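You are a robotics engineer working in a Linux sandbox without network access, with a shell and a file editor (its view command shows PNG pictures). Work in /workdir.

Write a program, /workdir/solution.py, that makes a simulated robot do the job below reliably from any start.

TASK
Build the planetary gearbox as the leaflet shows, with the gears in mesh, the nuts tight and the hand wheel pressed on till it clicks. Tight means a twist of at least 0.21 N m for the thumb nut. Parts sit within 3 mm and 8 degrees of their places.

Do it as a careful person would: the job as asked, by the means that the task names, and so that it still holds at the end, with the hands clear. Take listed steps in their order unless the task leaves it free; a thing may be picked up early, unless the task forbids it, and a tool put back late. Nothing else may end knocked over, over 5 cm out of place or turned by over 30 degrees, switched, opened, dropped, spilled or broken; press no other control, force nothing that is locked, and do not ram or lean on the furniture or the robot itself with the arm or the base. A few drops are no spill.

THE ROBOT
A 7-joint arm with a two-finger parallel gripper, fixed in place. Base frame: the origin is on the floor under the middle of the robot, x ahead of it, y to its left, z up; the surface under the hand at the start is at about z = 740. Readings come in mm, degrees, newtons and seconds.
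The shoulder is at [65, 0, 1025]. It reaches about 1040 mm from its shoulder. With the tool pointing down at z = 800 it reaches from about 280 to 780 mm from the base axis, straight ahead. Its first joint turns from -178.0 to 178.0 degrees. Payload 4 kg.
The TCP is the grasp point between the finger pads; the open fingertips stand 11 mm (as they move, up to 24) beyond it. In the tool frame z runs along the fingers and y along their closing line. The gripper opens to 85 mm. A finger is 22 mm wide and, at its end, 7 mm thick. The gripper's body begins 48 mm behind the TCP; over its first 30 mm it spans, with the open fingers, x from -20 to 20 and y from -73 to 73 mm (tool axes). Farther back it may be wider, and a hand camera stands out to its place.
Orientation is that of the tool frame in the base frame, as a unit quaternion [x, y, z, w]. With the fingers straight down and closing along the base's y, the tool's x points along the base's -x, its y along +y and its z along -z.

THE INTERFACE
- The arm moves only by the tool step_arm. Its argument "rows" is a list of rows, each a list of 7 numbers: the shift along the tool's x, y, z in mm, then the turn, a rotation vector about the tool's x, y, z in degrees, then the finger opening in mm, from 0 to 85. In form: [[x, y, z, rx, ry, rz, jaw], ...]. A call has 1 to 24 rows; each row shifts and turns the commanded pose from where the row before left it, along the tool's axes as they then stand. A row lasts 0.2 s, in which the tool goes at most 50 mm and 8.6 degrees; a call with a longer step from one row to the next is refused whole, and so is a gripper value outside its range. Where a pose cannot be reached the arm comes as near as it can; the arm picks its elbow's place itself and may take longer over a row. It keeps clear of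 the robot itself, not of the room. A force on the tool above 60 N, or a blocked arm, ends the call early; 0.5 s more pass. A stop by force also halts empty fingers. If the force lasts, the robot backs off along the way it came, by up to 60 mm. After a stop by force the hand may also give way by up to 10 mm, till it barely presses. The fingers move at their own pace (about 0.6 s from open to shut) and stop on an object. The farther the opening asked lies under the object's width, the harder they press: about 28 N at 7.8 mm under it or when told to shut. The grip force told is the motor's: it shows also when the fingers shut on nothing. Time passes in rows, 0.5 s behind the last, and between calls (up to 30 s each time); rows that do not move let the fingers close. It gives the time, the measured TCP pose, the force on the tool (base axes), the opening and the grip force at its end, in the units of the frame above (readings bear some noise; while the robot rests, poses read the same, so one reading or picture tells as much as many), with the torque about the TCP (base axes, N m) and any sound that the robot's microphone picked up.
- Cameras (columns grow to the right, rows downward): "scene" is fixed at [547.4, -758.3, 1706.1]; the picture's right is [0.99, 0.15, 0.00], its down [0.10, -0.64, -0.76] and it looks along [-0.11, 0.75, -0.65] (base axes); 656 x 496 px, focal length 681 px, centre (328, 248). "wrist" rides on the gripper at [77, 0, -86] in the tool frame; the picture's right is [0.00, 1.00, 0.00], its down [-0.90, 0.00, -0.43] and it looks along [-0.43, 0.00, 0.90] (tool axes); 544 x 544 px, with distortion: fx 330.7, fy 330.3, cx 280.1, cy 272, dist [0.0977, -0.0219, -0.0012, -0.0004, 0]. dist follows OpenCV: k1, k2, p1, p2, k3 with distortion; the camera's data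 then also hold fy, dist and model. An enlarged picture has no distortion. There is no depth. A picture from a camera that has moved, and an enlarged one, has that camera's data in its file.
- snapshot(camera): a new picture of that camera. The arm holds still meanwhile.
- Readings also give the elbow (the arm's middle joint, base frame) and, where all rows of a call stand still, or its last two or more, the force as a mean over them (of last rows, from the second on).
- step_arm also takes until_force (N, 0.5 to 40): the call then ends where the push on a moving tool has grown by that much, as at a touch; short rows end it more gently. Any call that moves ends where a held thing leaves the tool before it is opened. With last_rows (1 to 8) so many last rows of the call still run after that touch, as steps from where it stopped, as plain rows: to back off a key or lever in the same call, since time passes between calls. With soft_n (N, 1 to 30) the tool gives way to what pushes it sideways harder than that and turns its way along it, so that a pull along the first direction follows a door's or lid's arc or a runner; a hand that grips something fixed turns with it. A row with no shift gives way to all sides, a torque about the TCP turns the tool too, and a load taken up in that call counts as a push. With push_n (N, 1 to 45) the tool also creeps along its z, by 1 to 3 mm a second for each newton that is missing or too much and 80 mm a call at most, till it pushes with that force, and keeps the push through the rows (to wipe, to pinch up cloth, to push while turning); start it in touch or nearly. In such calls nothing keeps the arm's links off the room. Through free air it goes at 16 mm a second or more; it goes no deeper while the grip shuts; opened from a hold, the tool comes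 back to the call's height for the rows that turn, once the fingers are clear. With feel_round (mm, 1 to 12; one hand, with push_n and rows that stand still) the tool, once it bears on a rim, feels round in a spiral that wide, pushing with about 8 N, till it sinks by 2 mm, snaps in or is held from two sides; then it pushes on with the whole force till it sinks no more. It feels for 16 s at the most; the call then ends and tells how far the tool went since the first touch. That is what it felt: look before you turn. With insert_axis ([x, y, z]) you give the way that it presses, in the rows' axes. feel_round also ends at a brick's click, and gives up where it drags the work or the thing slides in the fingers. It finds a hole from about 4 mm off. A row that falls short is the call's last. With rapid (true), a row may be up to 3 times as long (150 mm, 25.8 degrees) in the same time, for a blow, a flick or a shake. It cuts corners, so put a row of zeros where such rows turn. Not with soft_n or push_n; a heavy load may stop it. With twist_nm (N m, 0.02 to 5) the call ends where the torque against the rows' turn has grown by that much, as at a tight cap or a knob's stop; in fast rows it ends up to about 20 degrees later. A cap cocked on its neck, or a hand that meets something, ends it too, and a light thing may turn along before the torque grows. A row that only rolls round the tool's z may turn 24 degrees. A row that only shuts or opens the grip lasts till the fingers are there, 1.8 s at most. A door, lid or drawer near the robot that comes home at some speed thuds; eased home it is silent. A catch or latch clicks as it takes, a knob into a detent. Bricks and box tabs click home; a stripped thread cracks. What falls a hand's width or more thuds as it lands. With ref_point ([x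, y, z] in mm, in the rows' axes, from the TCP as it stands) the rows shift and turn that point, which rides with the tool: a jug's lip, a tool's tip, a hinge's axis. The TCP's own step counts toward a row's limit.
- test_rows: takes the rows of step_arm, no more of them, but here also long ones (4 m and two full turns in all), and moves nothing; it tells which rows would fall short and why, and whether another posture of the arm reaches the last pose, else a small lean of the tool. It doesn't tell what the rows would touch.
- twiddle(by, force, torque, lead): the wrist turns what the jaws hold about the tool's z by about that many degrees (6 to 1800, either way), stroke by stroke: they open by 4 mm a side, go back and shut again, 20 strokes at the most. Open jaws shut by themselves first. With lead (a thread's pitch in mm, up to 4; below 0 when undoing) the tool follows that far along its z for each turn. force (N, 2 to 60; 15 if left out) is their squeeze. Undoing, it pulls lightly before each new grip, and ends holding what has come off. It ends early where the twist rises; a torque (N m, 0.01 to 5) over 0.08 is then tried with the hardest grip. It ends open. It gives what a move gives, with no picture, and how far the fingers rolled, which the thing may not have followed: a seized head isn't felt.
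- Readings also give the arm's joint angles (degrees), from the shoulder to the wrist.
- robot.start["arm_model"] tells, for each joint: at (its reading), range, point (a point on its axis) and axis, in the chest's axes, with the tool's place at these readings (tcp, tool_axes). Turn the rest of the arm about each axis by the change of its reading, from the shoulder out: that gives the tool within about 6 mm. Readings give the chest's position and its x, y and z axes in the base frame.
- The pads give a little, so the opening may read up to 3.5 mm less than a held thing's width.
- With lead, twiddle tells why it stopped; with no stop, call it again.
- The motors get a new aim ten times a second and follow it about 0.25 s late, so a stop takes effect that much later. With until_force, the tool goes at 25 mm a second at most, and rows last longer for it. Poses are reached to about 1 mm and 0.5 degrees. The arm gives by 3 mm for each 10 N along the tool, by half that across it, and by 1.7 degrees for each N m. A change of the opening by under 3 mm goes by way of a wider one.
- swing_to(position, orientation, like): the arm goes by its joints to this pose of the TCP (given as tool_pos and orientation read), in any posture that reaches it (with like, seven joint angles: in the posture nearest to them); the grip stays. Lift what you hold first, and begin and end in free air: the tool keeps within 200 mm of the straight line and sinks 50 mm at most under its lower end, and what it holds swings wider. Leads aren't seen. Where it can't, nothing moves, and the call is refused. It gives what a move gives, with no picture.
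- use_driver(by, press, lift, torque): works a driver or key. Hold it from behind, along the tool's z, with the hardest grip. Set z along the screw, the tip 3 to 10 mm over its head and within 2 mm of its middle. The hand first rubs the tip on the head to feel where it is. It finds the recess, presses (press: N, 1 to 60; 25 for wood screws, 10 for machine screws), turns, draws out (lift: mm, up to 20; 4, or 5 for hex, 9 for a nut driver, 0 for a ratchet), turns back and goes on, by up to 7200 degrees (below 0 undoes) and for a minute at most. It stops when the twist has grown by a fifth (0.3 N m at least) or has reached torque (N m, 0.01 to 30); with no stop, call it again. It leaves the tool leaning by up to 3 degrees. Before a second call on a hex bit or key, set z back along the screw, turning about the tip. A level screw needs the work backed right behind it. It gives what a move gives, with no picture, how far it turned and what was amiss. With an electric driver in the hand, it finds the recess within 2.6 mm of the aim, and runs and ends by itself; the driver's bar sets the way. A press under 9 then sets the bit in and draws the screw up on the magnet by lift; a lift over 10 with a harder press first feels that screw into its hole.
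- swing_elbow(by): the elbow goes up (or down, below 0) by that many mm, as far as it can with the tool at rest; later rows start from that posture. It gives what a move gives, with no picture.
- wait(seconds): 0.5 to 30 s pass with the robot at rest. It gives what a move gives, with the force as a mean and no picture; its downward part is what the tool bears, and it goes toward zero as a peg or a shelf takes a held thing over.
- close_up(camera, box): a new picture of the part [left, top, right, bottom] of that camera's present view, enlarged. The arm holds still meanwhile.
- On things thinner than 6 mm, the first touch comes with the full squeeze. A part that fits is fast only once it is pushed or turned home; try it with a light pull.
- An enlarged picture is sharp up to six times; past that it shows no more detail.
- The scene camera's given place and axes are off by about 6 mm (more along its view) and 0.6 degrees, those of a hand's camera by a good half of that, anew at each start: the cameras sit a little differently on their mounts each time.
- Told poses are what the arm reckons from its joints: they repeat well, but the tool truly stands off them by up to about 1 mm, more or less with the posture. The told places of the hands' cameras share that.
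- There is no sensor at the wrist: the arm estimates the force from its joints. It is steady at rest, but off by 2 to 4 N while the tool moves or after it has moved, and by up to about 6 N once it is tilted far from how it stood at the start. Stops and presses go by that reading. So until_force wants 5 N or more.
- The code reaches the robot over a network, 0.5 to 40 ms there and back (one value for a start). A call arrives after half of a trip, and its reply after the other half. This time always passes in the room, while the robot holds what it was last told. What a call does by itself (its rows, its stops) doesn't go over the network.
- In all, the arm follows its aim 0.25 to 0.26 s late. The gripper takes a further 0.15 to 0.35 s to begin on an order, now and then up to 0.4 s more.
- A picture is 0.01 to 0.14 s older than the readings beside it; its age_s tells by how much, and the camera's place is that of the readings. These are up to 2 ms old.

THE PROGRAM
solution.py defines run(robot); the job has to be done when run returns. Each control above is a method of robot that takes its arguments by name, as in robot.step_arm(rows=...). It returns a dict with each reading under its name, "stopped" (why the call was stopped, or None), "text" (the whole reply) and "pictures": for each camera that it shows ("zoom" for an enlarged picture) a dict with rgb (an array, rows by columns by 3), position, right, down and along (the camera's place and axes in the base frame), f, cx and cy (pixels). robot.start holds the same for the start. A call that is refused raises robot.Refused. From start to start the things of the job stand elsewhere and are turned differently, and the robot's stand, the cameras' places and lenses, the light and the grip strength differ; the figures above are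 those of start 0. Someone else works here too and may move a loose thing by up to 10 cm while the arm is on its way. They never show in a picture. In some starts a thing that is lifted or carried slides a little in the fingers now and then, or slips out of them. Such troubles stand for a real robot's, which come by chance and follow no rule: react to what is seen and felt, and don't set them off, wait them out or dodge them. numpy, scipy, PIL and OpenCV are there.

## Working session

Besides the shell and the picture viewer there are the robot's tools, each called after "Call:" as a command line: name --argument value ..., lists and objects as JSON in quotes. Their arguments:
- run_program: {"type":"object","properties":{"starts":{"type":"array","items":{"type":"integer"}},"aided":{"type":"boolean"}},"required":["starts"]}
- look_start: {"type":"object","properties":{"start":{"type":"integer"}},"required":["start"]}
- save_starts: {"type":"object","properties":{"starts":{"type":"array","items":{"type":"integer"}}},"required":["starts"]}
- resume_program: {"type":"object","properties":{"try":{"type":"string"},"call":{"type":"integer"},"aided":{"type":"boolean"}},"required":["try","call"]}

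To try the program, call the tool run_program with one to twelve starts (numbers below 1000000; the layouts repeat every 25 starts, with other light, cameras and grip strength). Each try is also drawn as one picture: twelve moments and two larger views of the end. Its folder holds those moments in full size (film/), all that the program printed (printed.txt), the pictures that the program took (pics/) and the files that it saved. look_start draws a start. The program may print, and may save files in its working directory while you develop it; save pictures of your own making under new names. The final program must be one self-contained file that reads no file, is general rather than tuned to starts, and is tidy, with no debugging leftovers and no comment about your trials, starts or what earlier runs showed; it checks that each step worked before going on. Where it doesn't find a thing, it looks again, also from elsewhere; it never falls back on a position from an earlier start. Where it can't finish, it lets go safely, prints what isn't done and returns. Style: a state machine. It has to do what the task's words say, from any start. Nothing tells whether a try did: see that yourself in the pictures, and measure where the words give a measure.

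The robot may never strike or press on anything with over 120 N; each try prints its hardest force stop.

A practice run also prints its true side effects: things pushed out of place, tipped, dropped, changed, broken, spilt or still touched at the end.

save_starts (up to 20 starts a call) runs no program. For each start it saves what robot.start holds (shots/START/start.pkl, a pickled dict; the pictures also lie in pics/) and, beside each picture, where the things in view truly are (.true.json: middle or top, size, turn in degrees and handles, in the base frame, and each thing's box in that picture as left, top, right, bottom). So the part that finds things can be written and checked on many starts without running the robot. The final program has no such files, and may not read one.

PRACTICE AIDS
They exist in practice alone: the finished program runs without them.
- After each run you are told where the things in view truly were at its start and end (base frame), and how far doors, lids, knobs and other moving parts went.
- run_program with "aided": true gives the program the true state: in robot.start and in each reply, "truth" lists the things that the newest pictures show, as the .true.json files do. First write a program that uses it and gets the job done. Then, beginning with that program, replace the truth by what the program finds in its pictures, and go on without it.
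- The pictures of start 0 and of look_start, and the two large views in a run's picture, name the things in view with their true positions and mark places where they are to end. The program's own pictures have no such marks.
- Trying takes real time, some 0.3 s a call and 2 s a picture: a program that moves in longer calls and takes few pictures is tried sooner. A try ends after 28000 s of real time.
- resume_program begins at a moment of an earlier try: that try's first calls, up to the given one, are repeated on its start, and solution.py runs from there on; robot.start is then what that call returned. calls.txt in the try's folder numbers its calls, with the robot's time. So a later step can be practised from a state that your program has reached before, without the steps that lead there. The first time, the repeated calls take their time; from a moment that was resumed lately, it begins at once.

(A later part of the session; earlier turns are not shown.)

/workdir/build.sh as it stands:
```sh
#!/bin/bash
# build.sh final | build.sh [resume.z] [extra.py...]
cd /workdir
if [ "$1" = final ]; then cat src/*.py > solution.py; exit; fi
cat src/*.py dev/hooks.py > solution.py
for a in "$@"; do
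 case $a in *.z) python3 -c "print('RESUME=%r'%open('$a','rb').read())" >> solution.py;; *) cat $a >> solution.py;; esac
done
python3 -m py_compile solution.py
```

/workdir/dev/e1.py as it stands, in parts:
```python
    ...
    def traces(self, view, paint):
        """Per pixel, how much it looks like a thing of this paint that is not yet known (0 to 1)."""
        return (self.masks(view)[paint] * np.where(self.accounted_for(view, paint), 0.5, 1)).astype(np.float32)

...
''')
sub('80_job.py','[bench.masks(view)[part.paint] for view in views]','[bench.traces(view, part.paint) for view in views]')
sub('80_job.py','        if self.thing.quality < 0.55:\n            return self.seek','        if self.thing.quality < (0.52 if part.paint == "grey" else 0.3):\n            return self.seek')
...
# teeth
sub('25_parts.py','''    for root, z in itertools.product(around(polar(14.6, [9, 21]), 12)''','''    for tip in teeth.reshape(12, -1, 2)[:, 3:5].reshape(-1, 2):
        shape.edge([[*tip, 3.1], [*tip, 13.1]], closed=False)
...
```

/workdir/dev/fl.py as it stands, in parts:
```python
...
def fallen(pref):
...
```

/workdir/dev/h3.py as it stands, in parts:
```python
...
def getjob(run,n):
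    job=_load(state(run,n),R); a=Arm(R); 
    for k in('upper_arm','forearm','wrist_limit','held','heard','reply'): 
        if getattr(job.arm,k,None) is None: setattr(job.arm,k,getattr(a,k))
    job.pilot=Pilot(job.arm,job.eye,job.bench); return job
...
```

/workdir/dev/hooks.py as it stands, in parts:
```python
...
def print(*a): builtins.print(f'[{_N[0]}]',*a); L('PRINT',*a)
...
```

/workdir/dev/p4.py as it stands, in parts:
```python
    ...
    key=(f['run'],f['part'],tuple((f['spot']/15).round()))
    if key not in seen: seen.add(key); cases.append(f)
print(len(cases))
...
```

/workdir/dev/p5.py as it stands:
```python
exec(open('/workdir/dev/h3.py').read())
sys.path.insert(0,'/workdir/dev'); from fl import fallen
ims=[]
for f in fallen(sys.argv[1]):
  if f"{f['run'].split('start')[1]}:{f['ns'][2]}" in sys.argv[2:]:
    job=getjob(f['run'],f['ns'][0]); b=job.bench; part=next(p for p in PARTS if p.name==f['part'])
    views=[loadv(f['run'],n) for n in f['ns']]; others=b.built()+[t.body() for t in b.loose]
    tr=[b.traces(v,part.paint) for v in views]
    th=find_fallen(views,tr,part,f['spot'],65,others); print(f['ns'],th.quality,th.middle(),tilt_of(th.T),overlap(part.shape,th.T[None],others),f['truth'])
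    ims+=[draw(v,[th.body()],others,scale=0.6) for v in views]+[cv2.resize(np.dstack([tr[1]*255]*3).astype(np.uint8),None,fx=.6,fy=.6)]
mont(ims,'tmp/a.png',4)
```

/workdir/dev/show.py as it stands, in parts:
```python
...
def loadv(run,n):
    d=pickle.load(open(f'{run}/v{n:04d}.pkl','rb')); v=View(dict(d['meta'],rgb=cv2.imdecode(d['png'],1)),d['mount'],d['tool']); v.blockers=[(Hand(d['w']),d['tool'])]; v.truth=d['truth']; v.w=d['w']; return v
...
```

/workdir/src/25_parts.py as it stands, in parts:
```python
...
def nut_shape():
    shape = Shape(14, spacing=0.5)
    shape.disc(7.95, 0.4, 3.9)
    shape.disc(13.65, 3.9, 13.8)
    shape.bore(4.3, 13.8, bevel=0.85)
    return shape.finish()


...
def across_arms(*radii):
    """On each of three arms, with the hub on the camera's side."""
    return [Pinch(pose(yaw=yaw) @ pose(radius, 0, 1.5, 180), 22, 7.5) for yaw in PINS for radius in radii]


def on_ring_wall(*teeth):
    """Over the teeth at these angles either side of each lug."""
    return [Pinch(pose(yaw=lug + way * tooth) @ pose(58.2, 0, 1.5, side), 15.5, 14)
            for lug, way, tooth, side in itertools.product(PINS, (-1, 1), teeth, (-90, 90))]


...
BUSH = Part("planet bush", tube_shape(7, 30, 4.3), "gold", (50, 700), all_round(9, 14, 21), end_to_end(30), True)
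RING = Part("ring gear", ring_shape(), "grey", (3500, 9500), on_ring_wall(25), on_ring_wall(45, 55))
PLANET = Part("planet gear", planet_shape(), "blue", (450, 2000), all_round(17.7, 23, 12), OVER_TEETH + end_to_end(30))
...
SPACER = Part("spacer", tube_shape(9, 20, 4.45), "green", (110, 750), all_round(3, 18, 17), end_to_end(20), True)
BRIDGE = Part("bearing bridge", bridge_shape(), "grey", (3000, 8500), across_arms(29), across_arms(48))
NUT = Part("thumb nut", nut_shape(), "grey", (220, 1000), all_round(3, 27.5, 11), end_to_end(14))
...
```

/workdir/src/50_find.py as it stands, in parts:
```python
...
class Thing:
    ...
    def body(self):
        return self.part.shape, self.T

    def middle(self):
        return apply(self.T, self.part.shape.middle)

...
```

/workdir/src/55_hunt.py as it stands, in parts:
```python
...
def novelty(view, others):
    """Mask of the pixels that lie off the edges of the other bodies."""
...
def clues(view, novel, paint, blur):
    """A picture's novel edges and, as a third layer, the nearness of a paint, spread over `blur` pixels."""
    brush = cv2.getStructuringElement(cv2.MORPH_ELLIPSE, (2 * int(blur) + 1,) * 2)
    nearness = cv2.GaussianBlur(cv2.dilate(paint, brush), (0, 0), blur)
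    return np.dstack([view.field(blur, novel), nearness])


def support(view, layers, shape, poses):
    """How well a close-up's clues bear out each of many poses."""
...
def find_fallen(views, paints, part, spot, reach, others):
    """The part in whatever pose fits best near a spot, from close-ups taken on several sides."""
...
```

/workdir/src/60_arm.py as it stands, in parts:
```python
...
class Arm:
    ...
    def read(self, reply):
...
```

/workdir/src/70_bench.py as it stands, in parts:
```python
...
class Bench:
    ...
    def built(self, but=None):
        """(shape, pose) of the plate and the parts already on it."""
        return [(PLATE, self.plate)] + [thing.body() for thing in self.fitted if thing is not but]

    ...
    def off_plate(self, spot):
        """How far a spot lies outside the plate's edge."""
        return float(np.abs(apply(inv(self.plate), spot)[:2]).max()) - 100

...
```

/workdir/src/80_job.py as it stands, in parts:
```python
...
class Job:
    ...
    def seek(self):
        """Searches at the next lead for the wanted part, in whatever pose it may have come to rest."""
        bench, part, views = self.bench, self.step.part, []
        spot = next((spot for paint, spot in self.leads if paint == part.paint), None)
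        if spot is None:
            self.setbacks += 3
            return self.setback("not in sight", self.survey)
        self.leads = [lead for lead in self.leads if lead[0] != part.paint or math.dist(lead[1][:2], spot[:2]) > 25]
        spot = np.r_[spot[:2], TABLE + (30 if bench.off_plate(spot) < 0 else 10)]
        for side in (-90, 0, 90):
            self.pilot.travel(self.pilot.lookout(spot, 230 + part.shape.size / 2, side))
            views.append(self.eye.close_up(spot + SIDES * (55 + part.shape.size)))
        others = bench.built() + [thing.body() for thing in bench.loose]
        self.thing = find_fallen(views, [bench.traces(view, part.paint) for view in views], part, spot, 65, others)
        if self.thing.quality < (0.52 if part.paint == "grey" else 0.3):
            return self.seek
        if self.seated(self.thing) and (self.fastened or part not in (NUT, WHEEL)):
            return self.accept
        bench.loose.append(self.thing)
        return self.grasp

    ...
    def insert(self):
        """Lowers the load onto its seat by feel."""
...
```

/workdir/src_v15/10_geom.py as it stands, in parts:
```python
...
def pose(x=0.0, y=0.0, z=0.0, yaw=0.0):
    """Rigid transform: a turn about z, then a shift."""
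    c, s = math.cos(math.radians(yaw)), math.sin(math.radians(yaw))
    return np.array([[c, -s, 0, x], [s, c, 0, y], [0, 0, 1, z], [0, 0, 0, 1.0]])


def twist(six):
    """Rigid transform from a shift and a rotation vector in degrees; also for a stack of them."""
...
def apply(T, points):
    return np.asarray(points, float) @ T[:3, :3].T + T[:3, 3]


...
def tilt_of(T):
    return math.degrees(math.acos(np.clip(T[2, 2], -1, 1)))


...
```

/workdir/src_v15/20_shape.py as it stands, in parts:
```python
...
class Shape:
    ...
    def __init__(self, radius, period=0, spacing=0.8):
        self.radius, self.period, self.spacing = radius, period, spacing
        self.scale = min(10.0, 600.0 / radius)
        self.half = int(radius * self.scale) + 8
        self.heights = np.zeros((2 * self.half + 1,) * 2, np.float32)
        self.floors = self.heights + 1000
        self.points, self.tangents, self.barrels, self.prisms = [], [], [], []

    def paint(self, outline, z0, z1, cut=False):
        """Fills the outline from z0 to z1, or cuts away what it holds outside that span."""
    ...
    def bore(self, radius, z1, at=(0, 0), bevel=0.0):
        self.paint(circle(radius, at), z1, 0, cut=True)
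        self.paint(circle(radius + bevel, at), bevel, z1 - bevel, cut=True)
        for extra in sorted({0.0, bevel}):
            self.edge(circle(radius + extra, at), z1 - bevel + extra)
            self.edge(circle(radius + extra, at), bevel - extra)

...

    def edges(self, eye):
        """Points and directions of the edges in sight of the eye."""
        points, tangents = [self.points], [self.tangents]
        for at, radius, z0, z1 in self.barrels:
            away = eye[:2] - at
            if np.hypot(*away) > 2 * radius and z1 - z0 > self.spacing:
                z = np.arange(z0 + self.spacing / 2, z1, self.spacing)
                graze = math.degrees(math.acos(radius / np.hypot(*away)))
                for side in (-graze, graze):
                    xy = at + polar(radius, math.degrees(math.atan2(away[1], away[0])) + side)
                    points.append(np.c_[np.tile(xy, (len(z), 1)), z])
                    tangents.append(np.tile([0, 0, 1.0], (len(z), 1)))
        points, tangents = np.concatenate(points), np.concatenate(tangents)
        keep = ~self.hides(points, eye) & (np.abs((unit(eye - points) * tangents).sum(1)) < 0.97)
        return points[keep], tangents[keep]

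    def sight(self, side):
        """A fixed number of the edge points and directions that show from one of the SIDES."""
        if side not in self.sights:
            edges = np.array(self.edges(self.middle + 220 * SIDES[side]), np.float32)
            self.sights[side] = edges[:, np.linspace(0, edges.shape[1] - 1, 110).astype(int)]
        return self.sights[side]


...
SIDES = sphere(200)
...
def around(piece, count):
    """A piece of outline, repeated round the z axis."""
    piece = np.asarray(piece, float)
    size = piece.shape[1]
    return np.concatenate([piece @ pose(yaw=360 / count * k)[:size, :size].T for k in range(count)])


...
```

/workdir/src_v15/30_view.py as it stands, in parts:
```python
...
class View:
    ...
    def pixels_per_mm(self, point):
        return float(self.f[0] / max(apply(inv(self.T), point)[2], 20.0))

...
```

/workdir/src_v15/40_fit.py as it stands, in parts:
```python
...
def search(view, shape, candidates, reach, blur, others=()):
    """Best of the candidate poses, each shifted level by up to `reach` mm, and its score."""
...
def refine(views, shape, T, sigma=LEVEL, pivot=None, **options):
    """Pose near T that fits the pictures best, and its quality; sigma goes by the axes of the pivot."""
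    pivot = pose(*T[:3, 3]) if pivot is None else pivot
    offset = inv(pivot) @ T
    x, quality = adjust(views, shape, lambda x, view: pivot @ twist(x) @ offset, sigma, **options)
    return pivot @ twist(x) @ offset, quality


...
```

View /workdir/tmp/a.png

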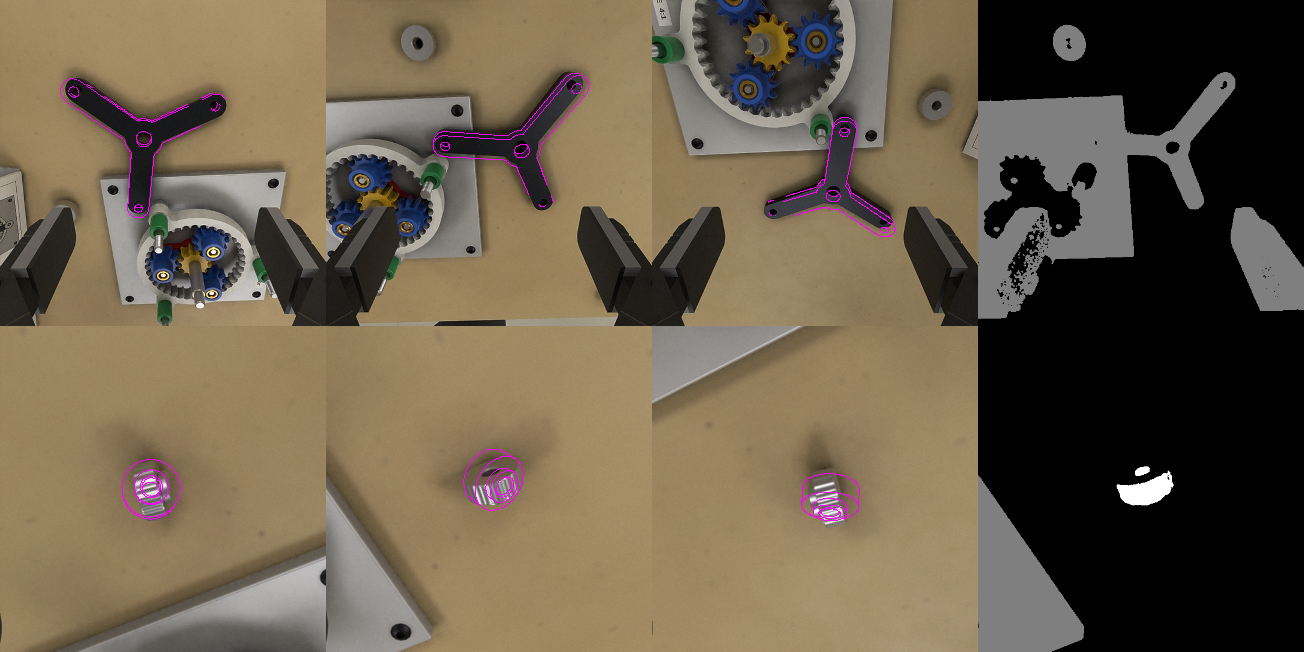

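```bash
cd /workdir && cat > dev/p6.py <<'E'
exec(open('/workdir/dev/h3.py').read())
sys.path.insert(0,'/workdir/dev'); from fl import fallen
for f in fallen('015'):
  if f"{f['run'].split('start')[1]}:{f['ns'][2]}" in ('76:836','76:909'):
    job=getjob(f['run'],f['ns'][0]); b=job.bench; part=NUT; shape=part.shape
    views=[loadv(f['run'],n) for n in f['ns']]; others=b.built()+[t.body() for t in b.loose]
    tr=[b.traces(v,part.paint) for v in views]
    best=(0,)
    P=np.array([pose(558.5+dx,169+dy,754,yaw)@twist([0,0,0,0,90,0])@pose(*-shape.middle) for yaw in range(0,360,3) for dx in np.arange(-2,2.1,.5) for dy in np.arange(-2,2.1,.5)])
    nov=[novelty(v,others) for v in views]
    def sc(P,blur,k):
        return np.mean([support(v,clues(v,n,p,blur*v.pixels_per_mm(P[0,:3,3]))*np.float32(k),shape,P) for v,n,p in zip(views,nov,tr)],0)
    T=P[sc(P,0.6,[1,1,0]).argmax()]; T,q=refine(views,shape,T,(3,3,3,8,8,8),others=others); print('true q',q,apply(T,shape.middle),tilt_of(T))
    W=find_fallen(views,tr,part,f['spot'],65,others).T
    for blur in (2.3,1.5,1,.7,.5): print(blur,'edge',sc(np.array([T,W]),blur,[1,1,0]),'paint',sc(np.array([T,W]),blur,[0,0,1]))
E
python3 dev/p6.py
```

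```text
true q 0.5414364640883977 [558.01 169.17 754.63] 90.23396712040964
2.3 edge [0.27 0.47] paint [0.69 0.68]
1.5 edge [0.32 0.42] paint [0.66 0.64]
1 edge [0.37 0.38] paint [0.59 0.6 ]
0.7 edge [0.37 0.33] paint [0.56 0.58]
0.5 edge [0.36 0.28] paint [0.48 0.56]
true q 0.5299837925445705 [558.24 169.09 754.72] 90.19108100196569
2.3 edge [0.18 0.45] paint [0.71 0.64]
1.5 edge [0.23 0.4 ] paint [0.69 0.61]
1 edge [0.3  0.35] paint [0.62 0.56]
0.7 edge [0.34 0.31] paint [0.59 0.55]
0.5 edge [0.35 0.26] paint [0.51 0.52]
```

```bash
cd /workdir && cat > dev/e2.py <<'E'
import sys; sys.path.insert(0,'/workdir/dev'); from ed import *
sub('20_shape.py','''        self.points, self.tangents, self.barrels, self.prisms = [], [], [], []
''','''        self.points, self.tangents, self.barrels, self.prisms = [], [], [], []
        self.knurl = np.zeros((0, 3))
''')
sub('20_shape.py','''    def edges(self, eye):
        """Points and directions of the edges in sight of the eye."""
        points, tangents = [self.points], [self.tangents]
''','''    def edges(self, eye, knurled=False):
        """Points and directions of the edges in sight of the eye; of a knurl's ribs only the direction is true."""
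        points, tangents = [self.points], [self.tangents]
        if knurled:
            points.append(self.knurl)
            tangents.append(np.tile([0, 0, 1.0], (len(self.knurl), 1)))
''')
sub('20_shape.py','self.edges(self.middle + 220 * SIDES[side])','self.edges(self.middle + 220 * SIDES[side], knurled=True)')
sub('25_parts.py','''    shape.bore(4.3, 13.8, bevel=0.85)
''','''    shape.bore(4.3, 13.8, bevel=0.85)
    shape.knurl = around([[13.65, 0, 7], [13.65, 0, 11]], 72)
''')
sub('80_job.py','if self.thing.quality < (0.52 if part.paint == "grey" else 0.3):','if self.thing.quality < (0.55 if part.paint == "grey" and bench.off_plate(self.thing.middle()) < 0 else 0.33):')
sub('dev/p4.py',"    if key not in seen:","    if len(sys.argv)>3 and not re.search(sys.argv[3],f['part']): continue\n    if key not in seen:")
for p in('dev/p4.py','dev/p5.py'): sub(p,"    views=[loadv","    b.loose=[t for t in b.loose if t.part is not RING or part is not BRIDGE]\n    views=[loadv")
E
python3 dev/e2.py; OMP_NUM_THREADS=1 OPENBLAS_NUM_THREADS=1 timeout 570 python3 dev/p4.py 015 2 "nut|bridge"; cat tmp/p4.txt
```

```text
26
bearing bridge absent  55 582 old 0.13 new 0.92 d -1.0 tilt 174 [] 8s
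bearing bridge absent  55 592 old 0.13 new 0.87 d -1.0 tilt 6 [] 8s
bearing bridge absent  55 602 old 0.27 new 0.29 d -1.0 tilt 14 [] 8s
bearing bridge absent  55 612 old 0.14 new 0.14 d -1.0 tilt 29 [] 7s
bearing bridge present 55 572 old 0.14 new 0.89 d 19.5 tilt 6 6 7s
thumb nut      absent  58 537 old 0.33 new 0.34 d -1.0 tilt 89 [] 6s
thumb nut      absent  58 547 old 0.19 new 0.15 d -1.0 tilt 103 [] 7s
thumb nut      absent  58 557 old 0.30 new 0.29 d -1.0 tilt 75 [] 7s
thumb nut      absent  58 567 old 0.17 new 0.16 d -1.0 tilt 76 [] 6s
thumb nut      absent  58 577 old 0.15 new 0.22 d -1.0 tilt 82 [] 6s
thumb nut      absent  76 846 old 0.17 new 0.18 d -1.0 tilt 56 [] 8s
thumb nut      absent  76 856 old 0.16 new 0.22 d -1.0 tilt 87 [] 6s
thumb nut      absent  76 866 old 0.45 new 0.45 d -1.0 tilt 80 [] 6s
thumb nut      absent  77 634 old 0.21 new 0.16 d -1.0 tilt 52 [] 6s
thumb nut      present 55 698 old 0.78 new 0.78 d 1.3 tilt 179 180 7s
thumb nut      present 55 725 old 0.77 new 0.77 d 1.0 tilt 90 90 7s
thumb nut      present 55 824 old 0.72 new 0.72 d 0.7 tilt 180 180 5s
thumb nut      present 55 850 old 0.72 new 0.72 d 0.5 tilt 90 90 6s
thumb nut      present 60 576 old 0.73 new 0.73 d 1.8 tilt 180 180 5s
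thumb nut      present 60 602 old 0.77 new 0.76 d 1.8 tilt 90 90 6s
thumb nut      present 61 466 old 0.73 new 0.73 d 1.4 tilt 1 0 5s
thumb nut      present 76 666 old 0.66 new 0.67 d 0.9 tilt 179 180 6s
thumb nut      present 76 691 old 0.71 new 0.72 d 0.9 tilt 90 90 5s
thumb nut      present 76 792 old 0.78 new 0.78 d 1.3 tilt 1 0 7s
thumb nut      present 76 836 old 0.16 new 0.54 d 0.7 tilt 90 90 6s
thumb nut      present 76 909 old 0.16 new 0.53 d 0.8 tilt 90 90 6s
```

```bash
cd /workdir && cat > dev/e3.py <<'E'
import sys; sys.path.insert(0,'/workdir/dev'); from ed import *
sub('25_parts.py','on_ring_wall(25), on_ring_wall(45, 55))','on_ring_wall(25), on_ring_wall(45, 55), True)')
sub('25_parts.py','across_arms(29), across_arms(48))','across_arms(29), across_arms(48), True)')
E
python3 dev/e3.py; ./build.sh
```

```text
(no output)
```

Call:
run_program --starts '[100,101,102,103,104,105,106,107,108,109,110,111]' --aided true

```text
start 100: the program crashed; ended at 134 s after 68 calls; force stops 0; side effects: gb carrier is still touched; picture: runs/016_start100/film.png
truly, at the start (base frame, mm): planet carrier middle [272.0, 249.0, 759.0], turned 28.0 degrees; ring gear middle [218.0, 629.0, 748.0], turned 100.0 degrees; sun gear middle [-80.0, 690.0, 773.0], turned 26.0 degrees; bearing bridge middle [625.0, 336.0, 744.0], turned 137.0 degrees; planet gear middle [102.0, 446.0, 755.0], turned -49.0 degrees; planet bush middle [531.0, -20.0, 755.0], turned -143.0 degrees; spacer middle [389.0, 268.0, 750.0], turned 162.0 degrees; planet gear middle [163.0, 399.0, 755.0], turned 108.0 degrees; planet bush middle [593.0, 170.0, 755.0], turned 98.0 degrees; spacer middle [230.0, 344.0, 750.0], turned 84.0 degrees; planet gear middle [110.0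, 783.0, 755.0], turned -163.0 degrees; planet bush middle [653.0, -55.0, 755.0], turned -126.0 degrees; spacer middle [511.0, 399.0, 750.0], turned 176.0 degrees; thumb nut middle [368.0, 167.0, 747.0], turned -41.0 degrees; thumb nut middle [714.0, 125.0, 747.0], turned 35.0 degrees; thumb nut middle [417.0, 221.0, 747.0], turned -63.0 degrees
truly, at the end (base frame, mm): planet carrier middle [338.0, 421.0, 809.0], turned 75.0 degrees; ring gear middle [218.0, 629.0, 748.0], turned 100.0 degrees; sun gear middle [-80.0, 690.0, 773.0], turned 26.0 degrees; bearing bridge middle [625.0, 336.0, 744.0], turned 137.0 degrees; planet gear middle [102.0, 446.0, 755.0], turned -49.0 degrees; planet bush middle [531.0, -20.0, 755.0], turned -143.0 degrees; spacer middle [389.0, 268.0, 750.0], turned 162.0 degrees; planet gear middle [163.0, 399.0, 755.0], turned 108.0 degrees; planet bush middle [593.0, 170.0, 755.0], turned 98.0 degrees; spacer middle [230.0, 344.0, 750.0], turned 84.0 degrees; planet gear middle [110.0, 783.0, 755.0], turned -163.0 degrees; planet bush middle [653.0, -55.0, 755.0], turned -126.0 degrees; spacer middle [511.0, 399.0, 750.0], turned 176.0 degrees; thumb nut middle [368.0, 167.0, 747.0], turned -41.0 degrees; thumb nut middle [714.0, 125.0, 747.0], turned 35.0 degrees; thumb nut middle [417.0, 221.0, 747.0], turned -63.0 degrees
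Traceback (most recent call last):
  File "solution.py", line 1954, in run
    prev=state; state=job.advance(state) if hasattr(job,'advance') else state()
                      ~~~~~~~~~~~^^^^^^^
  File "solution.py", line 1456, in advance
    return state()
  File "solution.py", line 1749, in aim
    if not self.look_at_load():
           ~~~~~~~~~~~~~~~~~^^
  File "solution.py", line 1658, in look_at_load
    load = find_held(view, paints(view, self.bench.tint)[self.load.part.paint], self.load)
  File "solution.py", line 1973, in find_held
    th=_fh(view,paint,load); L('   held',load.part.name,f'q={th.quality:.2f}',th.T[:3,3]-load.T[:3,3],untwist(th.T@inv(load.T))[3:])
  File "solution.py", line 955, in find_held
    for guess in hunt([view], [paint], shape, guesses, [], (0.9, 0.5, 0.3)):
                 ~~~~^^^^^^^^^^^^^^^^^^^^^^^^^^^^^^^^^^^^^^^^^^^^^^^^^^^^^^
  File "solution.py", line 893, in hunt
    layers = [clues(view, novel, paint, blur * view.pixels_per_mm(middle))
              ~~~~~^^^^^^^^^^^^^^^^^^^^^^^^^^^^^^^^^^^^^^^^^^^^^^^^^^^^^^^
  File "solution.py", line 862, in clues
    nearness = cv2.GaussianBlur(cv2.dilate(paint, brush), (0, 0), blur)
                                ~~~~~~~~~~^^^^^^^^^^^^^^
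cv2.error: OpenCV(4.12.0) :-1: error: (-5:Bad argument) in function 'dilate'
> Overload resolution failed:
>  - src data type = bool is not supported
>  - Expected Ptr<cv::UMat> for argument 'src'

start 101: the program crashed; ended at 132 s after 66 calls; force stops 0; side effects: gb carrier is still touched; picture: runs/016_start101/film.png
truly, at the start (base frame, mm): planet carrier middle [285.0, 330.0, 759.0], turned -94.0 degrees; ring gear middle [339.0, 604.0, 748.0], turned 148.0 degrees; sun gear middle [142.0, 567.0, 773.0], turned 74.0 degrees; bearing bridge middle [667.0, 251.0, 744.0], turned 39.0 degrees; planet gear middle [212.0, 470.0, 755.0], turned 154.0 degrees; planet bush middle [762.0, 160.0, 755.0], turned 18.0 degrees; spacer middle [293.0, 216.0, 750.0], turned -178.0 degrees; planet gear middle [29.0, 559.0, 755.0], turned 135.0 degrees; planet bush middle [623.0, 2.0, 755.0], turned -87.0 degrees; spacer middle [221.0, 397.0, 750.0], turned 107.0 degrees; planet gear middle [205.0, 756.0, 755.0], turned 64.0 degrees; planet bush middle [640.0, -104.0, 755.0], turned 144.0 degrees; spacer middle [573.0, -86.0, 750.0], turned -151.0 degrees; thumb nut middle [823.0, 63.0, 747.0], turned 30.0 degrees; thumb nut middle [560.0, 12.0, 747.0], turned 3.0 degrees; thumb nut middle [412.0, 117.0, 747.0], turned 55.0 degrees
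truly, at the end (base frame, mm): planet carrier middle [454.0, 303.0, 812.0], turned -165.0 degrees; ring gear middle [339.0, 604.0, 748.0], turned 148.0 degrees; sun gear middle [142.0, 567.0, 773.0], turned 74.0 degrees; bearing bridge middle [667.0, 251.0, 744.0], turned 39.0 degrees; planet gear middle [212.0, 470.0, 755.0], turned 154.0 degrees; planet bush middle [762.0, 160.0, 755.0], turned 18.0 degrees; spacer middle [293.0, 216.0, 750.0], turned -178.0 degrees; planet gear middle [29.0, 559.0, 755.0], turned 135.0 degrees; planet bush middle [623.0, 2.0, 755.0], turned -87.0 degrees; spacer middle [221.0, 397.0, 750.0], turned 107.0 degrees; planet gear middle [205.0, 756.0, 755.0], turned 64.0 degrees; planet bush middle [640.0, -104.0, 755.0], turned 144.0 degrees; spacer middle [573.0, -86.0, 750.0], turned -151.0 degrees; thumb nut middle [823.0, 63.0, 747.0], turned 30.0 degrees; thumb nut middle [560.0, 12.0, 747.0], turned 3.0 degrees; thumb nut middle [412.0, 117.0, 747.0], turned 55.0 degrees
Traceback (most recent call last):
  File "solution.py", line 1954, in run
    prev=state; state=job.advance(state) if hasattr(job,'advance') else state()
                      ~~~~~~~~~~~^^^^^^^
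  File "solution.py", line 1456, in advance
    return state()
  File "solution.py", line 1749, in aim
    if not self.look_at_load():
           ~~~~~~~~~~~~~~~~~^^
  File "solution.py", line 1658, in look_at_load
    load = find_held(view, paints(view, self.bench.tint)[self.load.part.paint], self.load)
  File "solution.py", line 1973, in find_held
    th=_fh(view,paint,load); L('   held',load.part.name,f'q={th.quality:.2f}',th.T[:3,3]-load.T[:3,3],untwist(th.T@inv(load.T))[3:])
  File "solution.py", line 955, in find_held
    for guess in hunt([view], [paint], shape, guesses, [], (0.9, 0.5, 0.3)):
                 ~~~~^^^^^^^^^^^^^^^^^^^^^^^^^^^^^^^^^^^^^^^^^^^^^^^^^^^^^^
  File "solution.py", line 893, in hunt
    layers = [clues(view, novel, paint, blur * view.pixels_per_mm(middle))
              ~~~~~^^^^^^^^^^^^^^^^^^^^^^^^^^^^^^^^^^^^^^^^^^^^^^^^^^^^^^^
  File "solution.py", line 862, in clues
    nearness = cv2.GaussianBlur(cv2.dilate(paint, brush), (0, 0), blur)
                                ~~~~~~~~~~^^^^^^^^^^^^^^
cv2.error: OpenCV(4.12.0) :-1: error: (-5:Bad argument) in function 'dilate'
> Overload resolution failed:
>  - src data type = bool is not supported
>  - Expected Ptr<cv::UMat> for argument 'src'

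start 102: the program crashed; ended at 289 s after 167 calls; force stops 0; side effects: gb ring is still touched; picture: runs/016_start102/film.png
truly, at the start (base frame, mm): planet carrier middle [280.0, 667.0, 759.0], turned -8.0 degrees; ring gear middle [86.0, 610.0, 748.0], turned -46.0 degrees; sun gear middle [248.0, 844.0, 773.0], turned 7.0 degrees; bearing bridge middle [496.0, 307.0, 744.0], turned 58.0 degrees; planet gear middle [-27.0, 713.0, 755.0], turned 169.0 degrees; planet bush middle [305.0, 238.0, 755.0], turned 139.0 degrees; spacer middle [396.0, 592.0, 750.0], turned -103.0 degrees; planet gear middle [-105.0, 652.0, 755.0], turned -50.0 degrees; planet bush middle [615.0, 23.0, 755.0], turned 78.0 degrees; spacer middle [338.0, 310.0, 750.0], turned -32.0 degrees; planet gear middle [130.0, 395.0, 755.0], turned -171.0 degrees; planet bush middle [262.0, 323.0, 755.0], turned 103.0 degrees; spacer middle [418.0, 203.0, 750.0], turned 125.0 degrees; thumb nut middle [537.0, 30.0, 747.0], turned -15.0 degrees; thumb nut middle [464.0, 27.0, 747.0], turned 2.0 degrees; thumb nut middle [404.0, 114.0, 747.0], turned -121.0 degrees
truly, at the end (base frame, mm): planet carrier middle [303.0, 455.0, 771.0], turned 75.0 degrees; ring gear middle [305.0, 446.0, 847.0], turned -45.0 degrees; sun gear middle [248.0, 844.0, 773.0], turned 7.0 degrees; bearing bridge middle [496.0, 307.0, 744.0], turned 58.0 degrees; planet gear middle [-27.0, 713.0, 755.0], turned 169.0 degrees; planet bush middle [320.0, 418.0, 776.0], turned -176.0 degrees; spacer middle [396.0, 592.0, 750.0], turned -103.0 degrees; planet gear middle [-105.0, 652.0, 755.0], turned -50.0 degrees; planet bush middle [337.0, 478.0, 776.0], turned 148.0 degrees; spacer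 middle [338.0, 310.0, 750.0], turned -32.0 degrees; planet gear middle [130.0, 395.0, 755.0], turned -171.0 degrees; planet bush middle [276.0, 462.0, 776.0], turned 86.0 degrees; spacer middle [418.0, 203.0, 750.0], turned 125.0 degrees; thumb nut middle [537.0, 30.0, 747.0], turned -15.0 degrees; thumb nut middle [464.0, 27.0, 747.0], turned 2.0 degrees; thumb nut middle [404.0, 114.0, 747.0], turned -121.0 degrees
Traceback (most recent call last):
  File "solution.py", line 1954, in run
    prev=state; state=job.advance(state) if hasattr(job,'advance') else state()
                      ~~~~~~~~~~~^^^^^^^
  File "solution.py", line 1456, in advance
    return state()
  File "solution.py", line 1749, in aim
    if not self.look_at_load():
           ~~~~~~~~~~~~~~~~~^^
  File "solution.py", line 1658, in look_at_load
    load = find_held(view, paints(view, self.bench.tint)[self.load.part.paint], self.load)
  File "solution.py", line 1973, in find_held
    th=_fh(view,paint,load); L('   held',load.part.name,f'q={th.quality:.2f}',th.T[:3,3]-load.T[:3,3],untwist(th.T@inv(load.T))[3:])
  File "solution.py", line 955, in find_held
    for guess in hunt([view], [paint], shape, guesses, [], (0.9, 0.5, 0.3)):
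                 ~~~~^^^^^^^^^^^^^^^^^^^^^^^^^^^^^^^^^^^^^^^^^^^^^^^^^^^^^^
  File "solution.py", line 893, in hunt
    layers = [clues(view, novel, paint, blur * view.pixels_per_mm(middle))
              ~~~~~^^^^^^^^^^^^^^^^^^^^^^^^^^^^^^^^^^^^^^^^^^^^^^^^^^^^^^^
  File "solution.py", line 862, in clues
    nearness = cv2.GaussianBlur(cv2.dilate(paint, brush), (0, 0), blur)
                                ~~~~~~~~~~^^^^^^^^^^^^^^
cv2.error: OpenCV(4.12.0) :-1: error: (-5:Bad argument) in function 'dilate'
> Overload resolution failed:
>  - src data type = bool is not supported
>  - Expected Ptr<cv::UMat> for argument 'src'

start 103: the program crashed; ended at 123 s after 65 calls; force stops 0; side effects: gb carrier is still touched; picture: runs/016_start103/film.png
truly, at the start (base frame, mm): planet carrier middle [141.0, 544.0, 759.0], turned -9.0 degrees; ring gear middle [329.0, 594.0, 748.0], turned 35.0 degrees; sun gear middle [91.0, 706.0, 773.0], turned 174.0 degrees; bearing bridge middle [758.0, 136.0, 744.0], turned -43.0 degrees; planet gear middle [18.0, 616.0, 755.0], turned -27.0 degrees; planet bush middle [541.0, 192.0, 755.0], turned 132.0 degrees; spacer middle [507.0, 50.0, 750.0], turned -138.0 degrees; planet gear middle [214.0, 667.0, 755.0], turned 151.0 degrees; planet bush middle [561.0, 28.0, 755.0], turned 143.0 degrees; spacer middle [304.0, 340.0, 750.0], turned 144.0 degrees; planet gear middle [312.0, 870.0, 755.0], turned -150.0 degrees; planet bush middle [244.0, 351.0, 755.0], turned 64.0 degrees; spacer middle [542.0, 127.0, 750.0], turned -19.0 degrees; thumb nut middle [646.0, 66.0, 747.0], turned 1.0 degrees; thumb nut middle [532.0, 348.0, 747.0], turned -51.0 degrees; thumb nut middle [642.0, 430.0, 747.0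], turned 0.0 degrees
truly, at the end (base frame, mm): planet carrier middle [423.0, 424.0, 812.0], turned -45.0 degrees; ring gear middle [329.0, 594.0, 748.0], turned 35.0 degrees; sun gear middle [91.0, 706.0, 773.0], turned 174.0 degrees; bearing bridge middle [758.0, 136.0, 744.0], turned -43.0 degrees; planet gear middle [18.0, 616.0, 755.0], turned -27.0 degrees; planet bush middle [541.0, 192.0, 755.0], turned 132.0 degrees; spacer middle [507.0, 50.0, 750.0], turned -138.0 degrees; planet gear middle [214.0, 667.0, 755.0], turned 151.0 degrees; planet bush middle [561.0, 28.0, 755.0], turned 143.0 degrees; spacer middle [304.0, 340.0, 750.0], turned 144.0 degrees; planet gear middle [312.0, 870.0, 755.0], turned -150.0 degrees; planet bush middle [244.0, 351.0, 755.0], turned 64.0 degrees; spacer middle [542.0, 127.0, 750.0], turned -19.0 degrees; thumb nut middle [646.0, 66.0, 747.0], turned 1.0 degrees; thumb nut middle [532.0, 348.0, 747.0], turned -51.0 degrees; thumb nut middle [642.0, 430.0, 747.0], turned 0.0 degrees
Traceback (most recent call last):
  File "solution.py", line 1954, in run
    prev=state; state=job.advance(state) if hasattr(job,'advance') else state()
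                      ~~~~~~~~~~~^^^^^^^
  File "solution.py", line 1456, in advance
    return state()
  File "solution.py", line 1749, in aim
    if not self.look_at_load():
           ~~~~~~~~~~~~~~~~~^^
  File "solution.py", line 1658, in look_at_load
    load = find_held(view, paints(view, self.bench.tint)[self.load.part.paint], self.load)
  File "solution.py", line 1973, in find_held
    th=_fh(view,paint,load); L('   held',load.part.name,f'q={th.quality:.2f}',th.T[:3,3]-load.T[:3,3],untwist(th.T@inv(load.T))[3:])
  File "solution.py", line 955, in find_held
    for guess in hunt([view], [paint], shape, guesses, [], (0.9, 0.5, 0.3)):
                 ~~~~^^^^^^^^^^^^^^^^^^^^^^^^^^^^^^^^^^^^^^^^^^^^^^^^^^^^^^
  File "solution.py", line 893, in hunt
    layers = [clues(view, novel, paint, blur * view.pixels_per_mm(middle))
              ~~~~~^^^^^^^^^^^^^^^^^^^^^^^^^^^^^^^^^^^^^^^^^^^^^^^^^^^^^^^
  File "solution.py", line 862, in clues
    nearness = cv2.GaussianBlur(cv2.dilate(paint, brush), (0, 0), blur)
                                ~~~~~~~~~~^^^^^^^^^^^^^^
cv2.error: OpenCV(4.12.0) :-1: error: (-5:Bad argument) in function 'dilate'
> Overload resolution failed:
>  - src data type = bool is not supported
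>  - Expected Ptr<cv::UMat> for argument 'src'

start 104: the program crashed; ended at 130 s after 68 calls; force stops 0; side effects: gb carrier is still touched; picture: runs/016_start104/film.png
truly, at the start (base frame, mm): planet carrier middle [199.0, 413.0, 759.0], turned 145.0 degrees; ring gear middle [309.0, 545.0, 748.0], turned -78.0 degrees; sun gear middle [172.0, 725.0, 773.0], turned -125.0 degrees; bearing bridge middle [867.0, 68.0, 744.0], turned -25.0 degrees; planet gear middle [88.0, 446.0, 755.0], turned -72.0 degrees; planet bush middle [324.0, 158.0, 755.0], turned 9.0 degrees; spacer middle [232.0, 277.0, 750.0], turned -14.0 degrees; planet gear middle [118.0, 577.0, 755.0], turned 4.0 degrees; planet bush middle [569.0, 295.0, 755.0], turned -113.0 degrees; spacer middle [613.0, 194.0, 750.0], turned 145.0 degrees; planet gear middle [85.0, 661.0, 755.0], turned 141.0 degrees; planet bush middle [374.0, 125.0, 755.0], turned -161.0 degrees; spacer middle [302.0, 202.0, 750.0], turned -118.0 degrees; thumb nut middle [501.0, 78.0, 747.0], turned 69.0 degrees; thumb nut middle [462.0, 19.0, 747.0], turned -110.0 degrees; thumb nut middle [693.0, 256.0, 747.0], turned -106.0 degrees
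truly, at the end (base frame, mm): planet carrier middle [410.0, 348.0, 811.0], turned 75.0 degrees; ring gear middle [309.0, 545.0, 748.0], turned -78.0 degrees; sun gear middle [172.0, 725.0, 773.0], turned -125.0 degrees; bearing bridge middle [867.0, 68.0, 744.0], turned -25.0 degrees; planet gear middle [88.0, 446.0, 755.0], turned -72.0 degrees; planet bush middle [324.0, 158.0, 755.0], turned 9.0 degrees; spacer middle [232.0, 277.0, 750.0], turned -14.0 degrees; planet gear middle [118.0, 577.0, 755.0], turned 4.0 degrees; planet bush middle [569.0, 295.0, 755.0], turned -113.0 degrees; spacer middle [613.0, 194.0, 750.0], turned 145.0 degrees; planet gear middle [85.0, 661.0, 755.0], turned 141.0 degrees; planet bush middle [374.0, 125.0, 755.0], turned -161.0 degrees; spacer middle [302.0, 202.0, 750.0], turned -118.0 degrees; thumb nut middle [501.0, 78.0, 747.0], turned 69.0 degrees; thumb nut middle [462.0, 19.0, 747.0], turned -110.0 degrees; thumb nut middle [693.0, 256.0, 747.0], turned -106.0 degrees
Traceback (most recent call last):
  File "solution.py", line 1954, in run
    prev=state; state=job.advance(state) if hasattr(job,'advance') else state()
                      ~~~~~~~~~~~^^^^^^^
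  File "solution.py", line 1456, in advance
    return state()
  File "solution.py", line 1749, in aim
    if not self.look_at_load():
           ~~~~~~~~~~~~~~~~~^^
  File "solution.py", line 1658, in look_at_load
    load = find_held(view, paints(view, self.bench.tint)[self.load.part.paint], self.load)
  File "solution.py", line 1973, in find_held
    th=_fh(view,paint,load); L('   held',load.part.name,f'q={th.quality:.2f}',th.T[:3,3]-load.T[:3,3],untwist(th.T@inv(load.T))[3:])
  File "solution.py", line 955, in find_held
    for guess in hunt([view], [paint], shape, guesses, [], (0.9, 0.5, 0.3)):
                 ~~~~^^^^^^^^^^^^^^^^^^^^^^^^^^^^^^^^^^^^^^^^^^^^^^^^^^^^^^
  File "solution.py", line 893, in hunt
    layers = [clues(view, novel, paint, blur * view.pixels_per_mm(middle))
              ~~~~~^^^^^^^^^^^^^^^^^^^^^^^^^^^^^^^^^^^^^^^^^^^^^^^^^^^^^^^
  File "solution.py", line 862, in clues
    nearness = cv2.GaussianBlur(cv2.dilate(paint, brush), (0, 0), blur)
                                ~~~~~~~~~~^^^^^^^^^^^^^^
cv2.error: OpenCV(4.12.0) :-1: error: (-5:Bad argument) in function 'dilate'
> Overload resolution failed:
>  - src data type = bool is not supported
>  - Expected Ptr<cv::UMat> for argument 'src'

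start 105: the program crashed; ended at 275 s after 165 calls; force stops 0; side effects: gb ring is still touched; picture: runs/016_start105/film.png
truly, at the start (base frame, mm): planet carrier middle [139.0, 493.0, 759.0], turned 12.0 degrees; ring gear middle [263.0, 639.0, 748.0], turned -149.0 degrees; sun gear middle [-5.0, 574.0, 773.0], turned 14.0 degrees; bearing bridge middle [653.0, 348.0, 744.0], turned -4.0 degrees; planet gear middle [144.0, 867.0, 755.0], turned -13.0 degrees; planet bush middle [624.0, 64.0, 755.0], turned -95.0 degrees; spacer middle [207.0, 401.0, 750.0], turned -135.0 degrees; planet gear middle [58.0, 748.0, 755.0], turned 168.0 degrees; planet bush middle [487.0, 552.0, 755.0], turned -57.0 degrees; spacer middle [487.0, 318.0, 750.0], turned -78.0 degrees; planet gear middle [53.0, 654.0, 755.0], turned -49.0 degrees; planet bush middle [527.0, 92.0, 755.0], turned -56.0 degrees; spacer middle [511.0, 140.0, 750.0], turned 113.0 degrees; thumb nut middle [448.0, 124.0, 747.0], turned 36.0 degrees; thumb nut middle [690.0, 135.0, 747.0], turned -179.0 degrees; thumb nut middle [527.0, 514.0, 747.0], turned -32.0 degrees
truly, at the end (base frame, mm): planet carrier middle [373.0, 455.0, 771.0], turned 74.0 degrees; ring gear middle [380.0, 462.0, 847.0], turned -165.0 degrees; sun gear middle [-5.0, 574.0, 773.0], turned 14.0 degrees; bearing bridge middle [653.0, 348.0, 744.0], turned -4.0 degrees; planet gear middle [144.0, 867.0, 755.0], turned -13.0 degrees; planet bush middle [391.0, 418.0, 776.0], turned -18.0 degrees; spacer middle [207.0, 401.0, 750.0], turned -135.0 degrees; planet gear middle [58.0, 748.0, 755.0], turned 168.0 degrees; planet bush middle [408.0, 478.0, 776.0], turned -35.0 degrees; spacer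 middle [487.0, 318.0, 750.0], turned -78.0 degrees; planet gear middle [53.0, 654.0, 755.0], turned -49.0 degrees; planet bush middle [348.0, 462.0, 776.0], turned -49.0 degrees; spacer middle [511.0, 140.0, 750.0], turned 113.0 degrees; thumb nut middle [448.0, 124.0, 747.0], turned 36.0 degrees; thumb nut middle [690.0, 135.0, 747.0], turned -179.0 degrees; thumb nut middle [527.0, 514.0, 747.0], turned -32.0 degrees
Traceback (most recent call last):
  File "solution.py", line 1954, in run
    prev=state; state=job.advance(state) if hasattr(job,'advance') else state()
                      ~~~~~~~~~~~^^^^^^^
  File "solution.py", line 1456, in advance
    return state()
  File "solution.py", line 1749, in aim
    if not self.look_at_load():
           ~~~~~~~~~~~~~~~~~^^
  File "solution.py", line 1658, in look_at_load
    load = find_held(view, paints(view, self.bench.tint)[self.load.part.paint], self.load)
  File "solution.py", line 1973, in find_held
    th=_fh(view,paint,load); L('   held',load.part.name,f'q={th.quality:.2f}',th.T[:3,3]-load.T[:3,3],untwist(th.T@inv(load.T))[3:])
  File "solution.py", line 955, in find_held
    for guess in hunt([view], [paint], shape, guesses, [], (0.9, 0.5, 0.3)):
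                 ~~~~^^^^^^^^^^^^^^^^^^^^^^^^^^^^^^^^^^^^^^^^^^^^^^^^^^^^^^
  File "solution.py", line 893, in hunt
    layers = [clues(view, novel, paint, blur * view.pixels_per_mm(middle))
              ~~~~~^^^^^^^^^^^^^^^^^^^^^^^^^^^^^^^^^^^^^^^^^^^^^^^^^^^^^^^
  File "solution.py", line 862, in clues
    nearness = cv2.GaussianBlur(cv2.dilate(paint, brush), (0, 0), blur)
                                ~~~~~~~~~~^^^^^^^^^^^^^^
cv2.error: OpenCV(4.12.0) :-1: error: (-5:Bad argument) in function 'dilate'
> Overload resolution failed:
>  - src data type = bool is not supported
>  - Expected Ptr<cv::UMat> for argument 'src'

start 106: the program crashed; ended at 260 s after 160 calls; force stops 0; side effects: gb ring is still touched; picture: runs/016_start106/film.png
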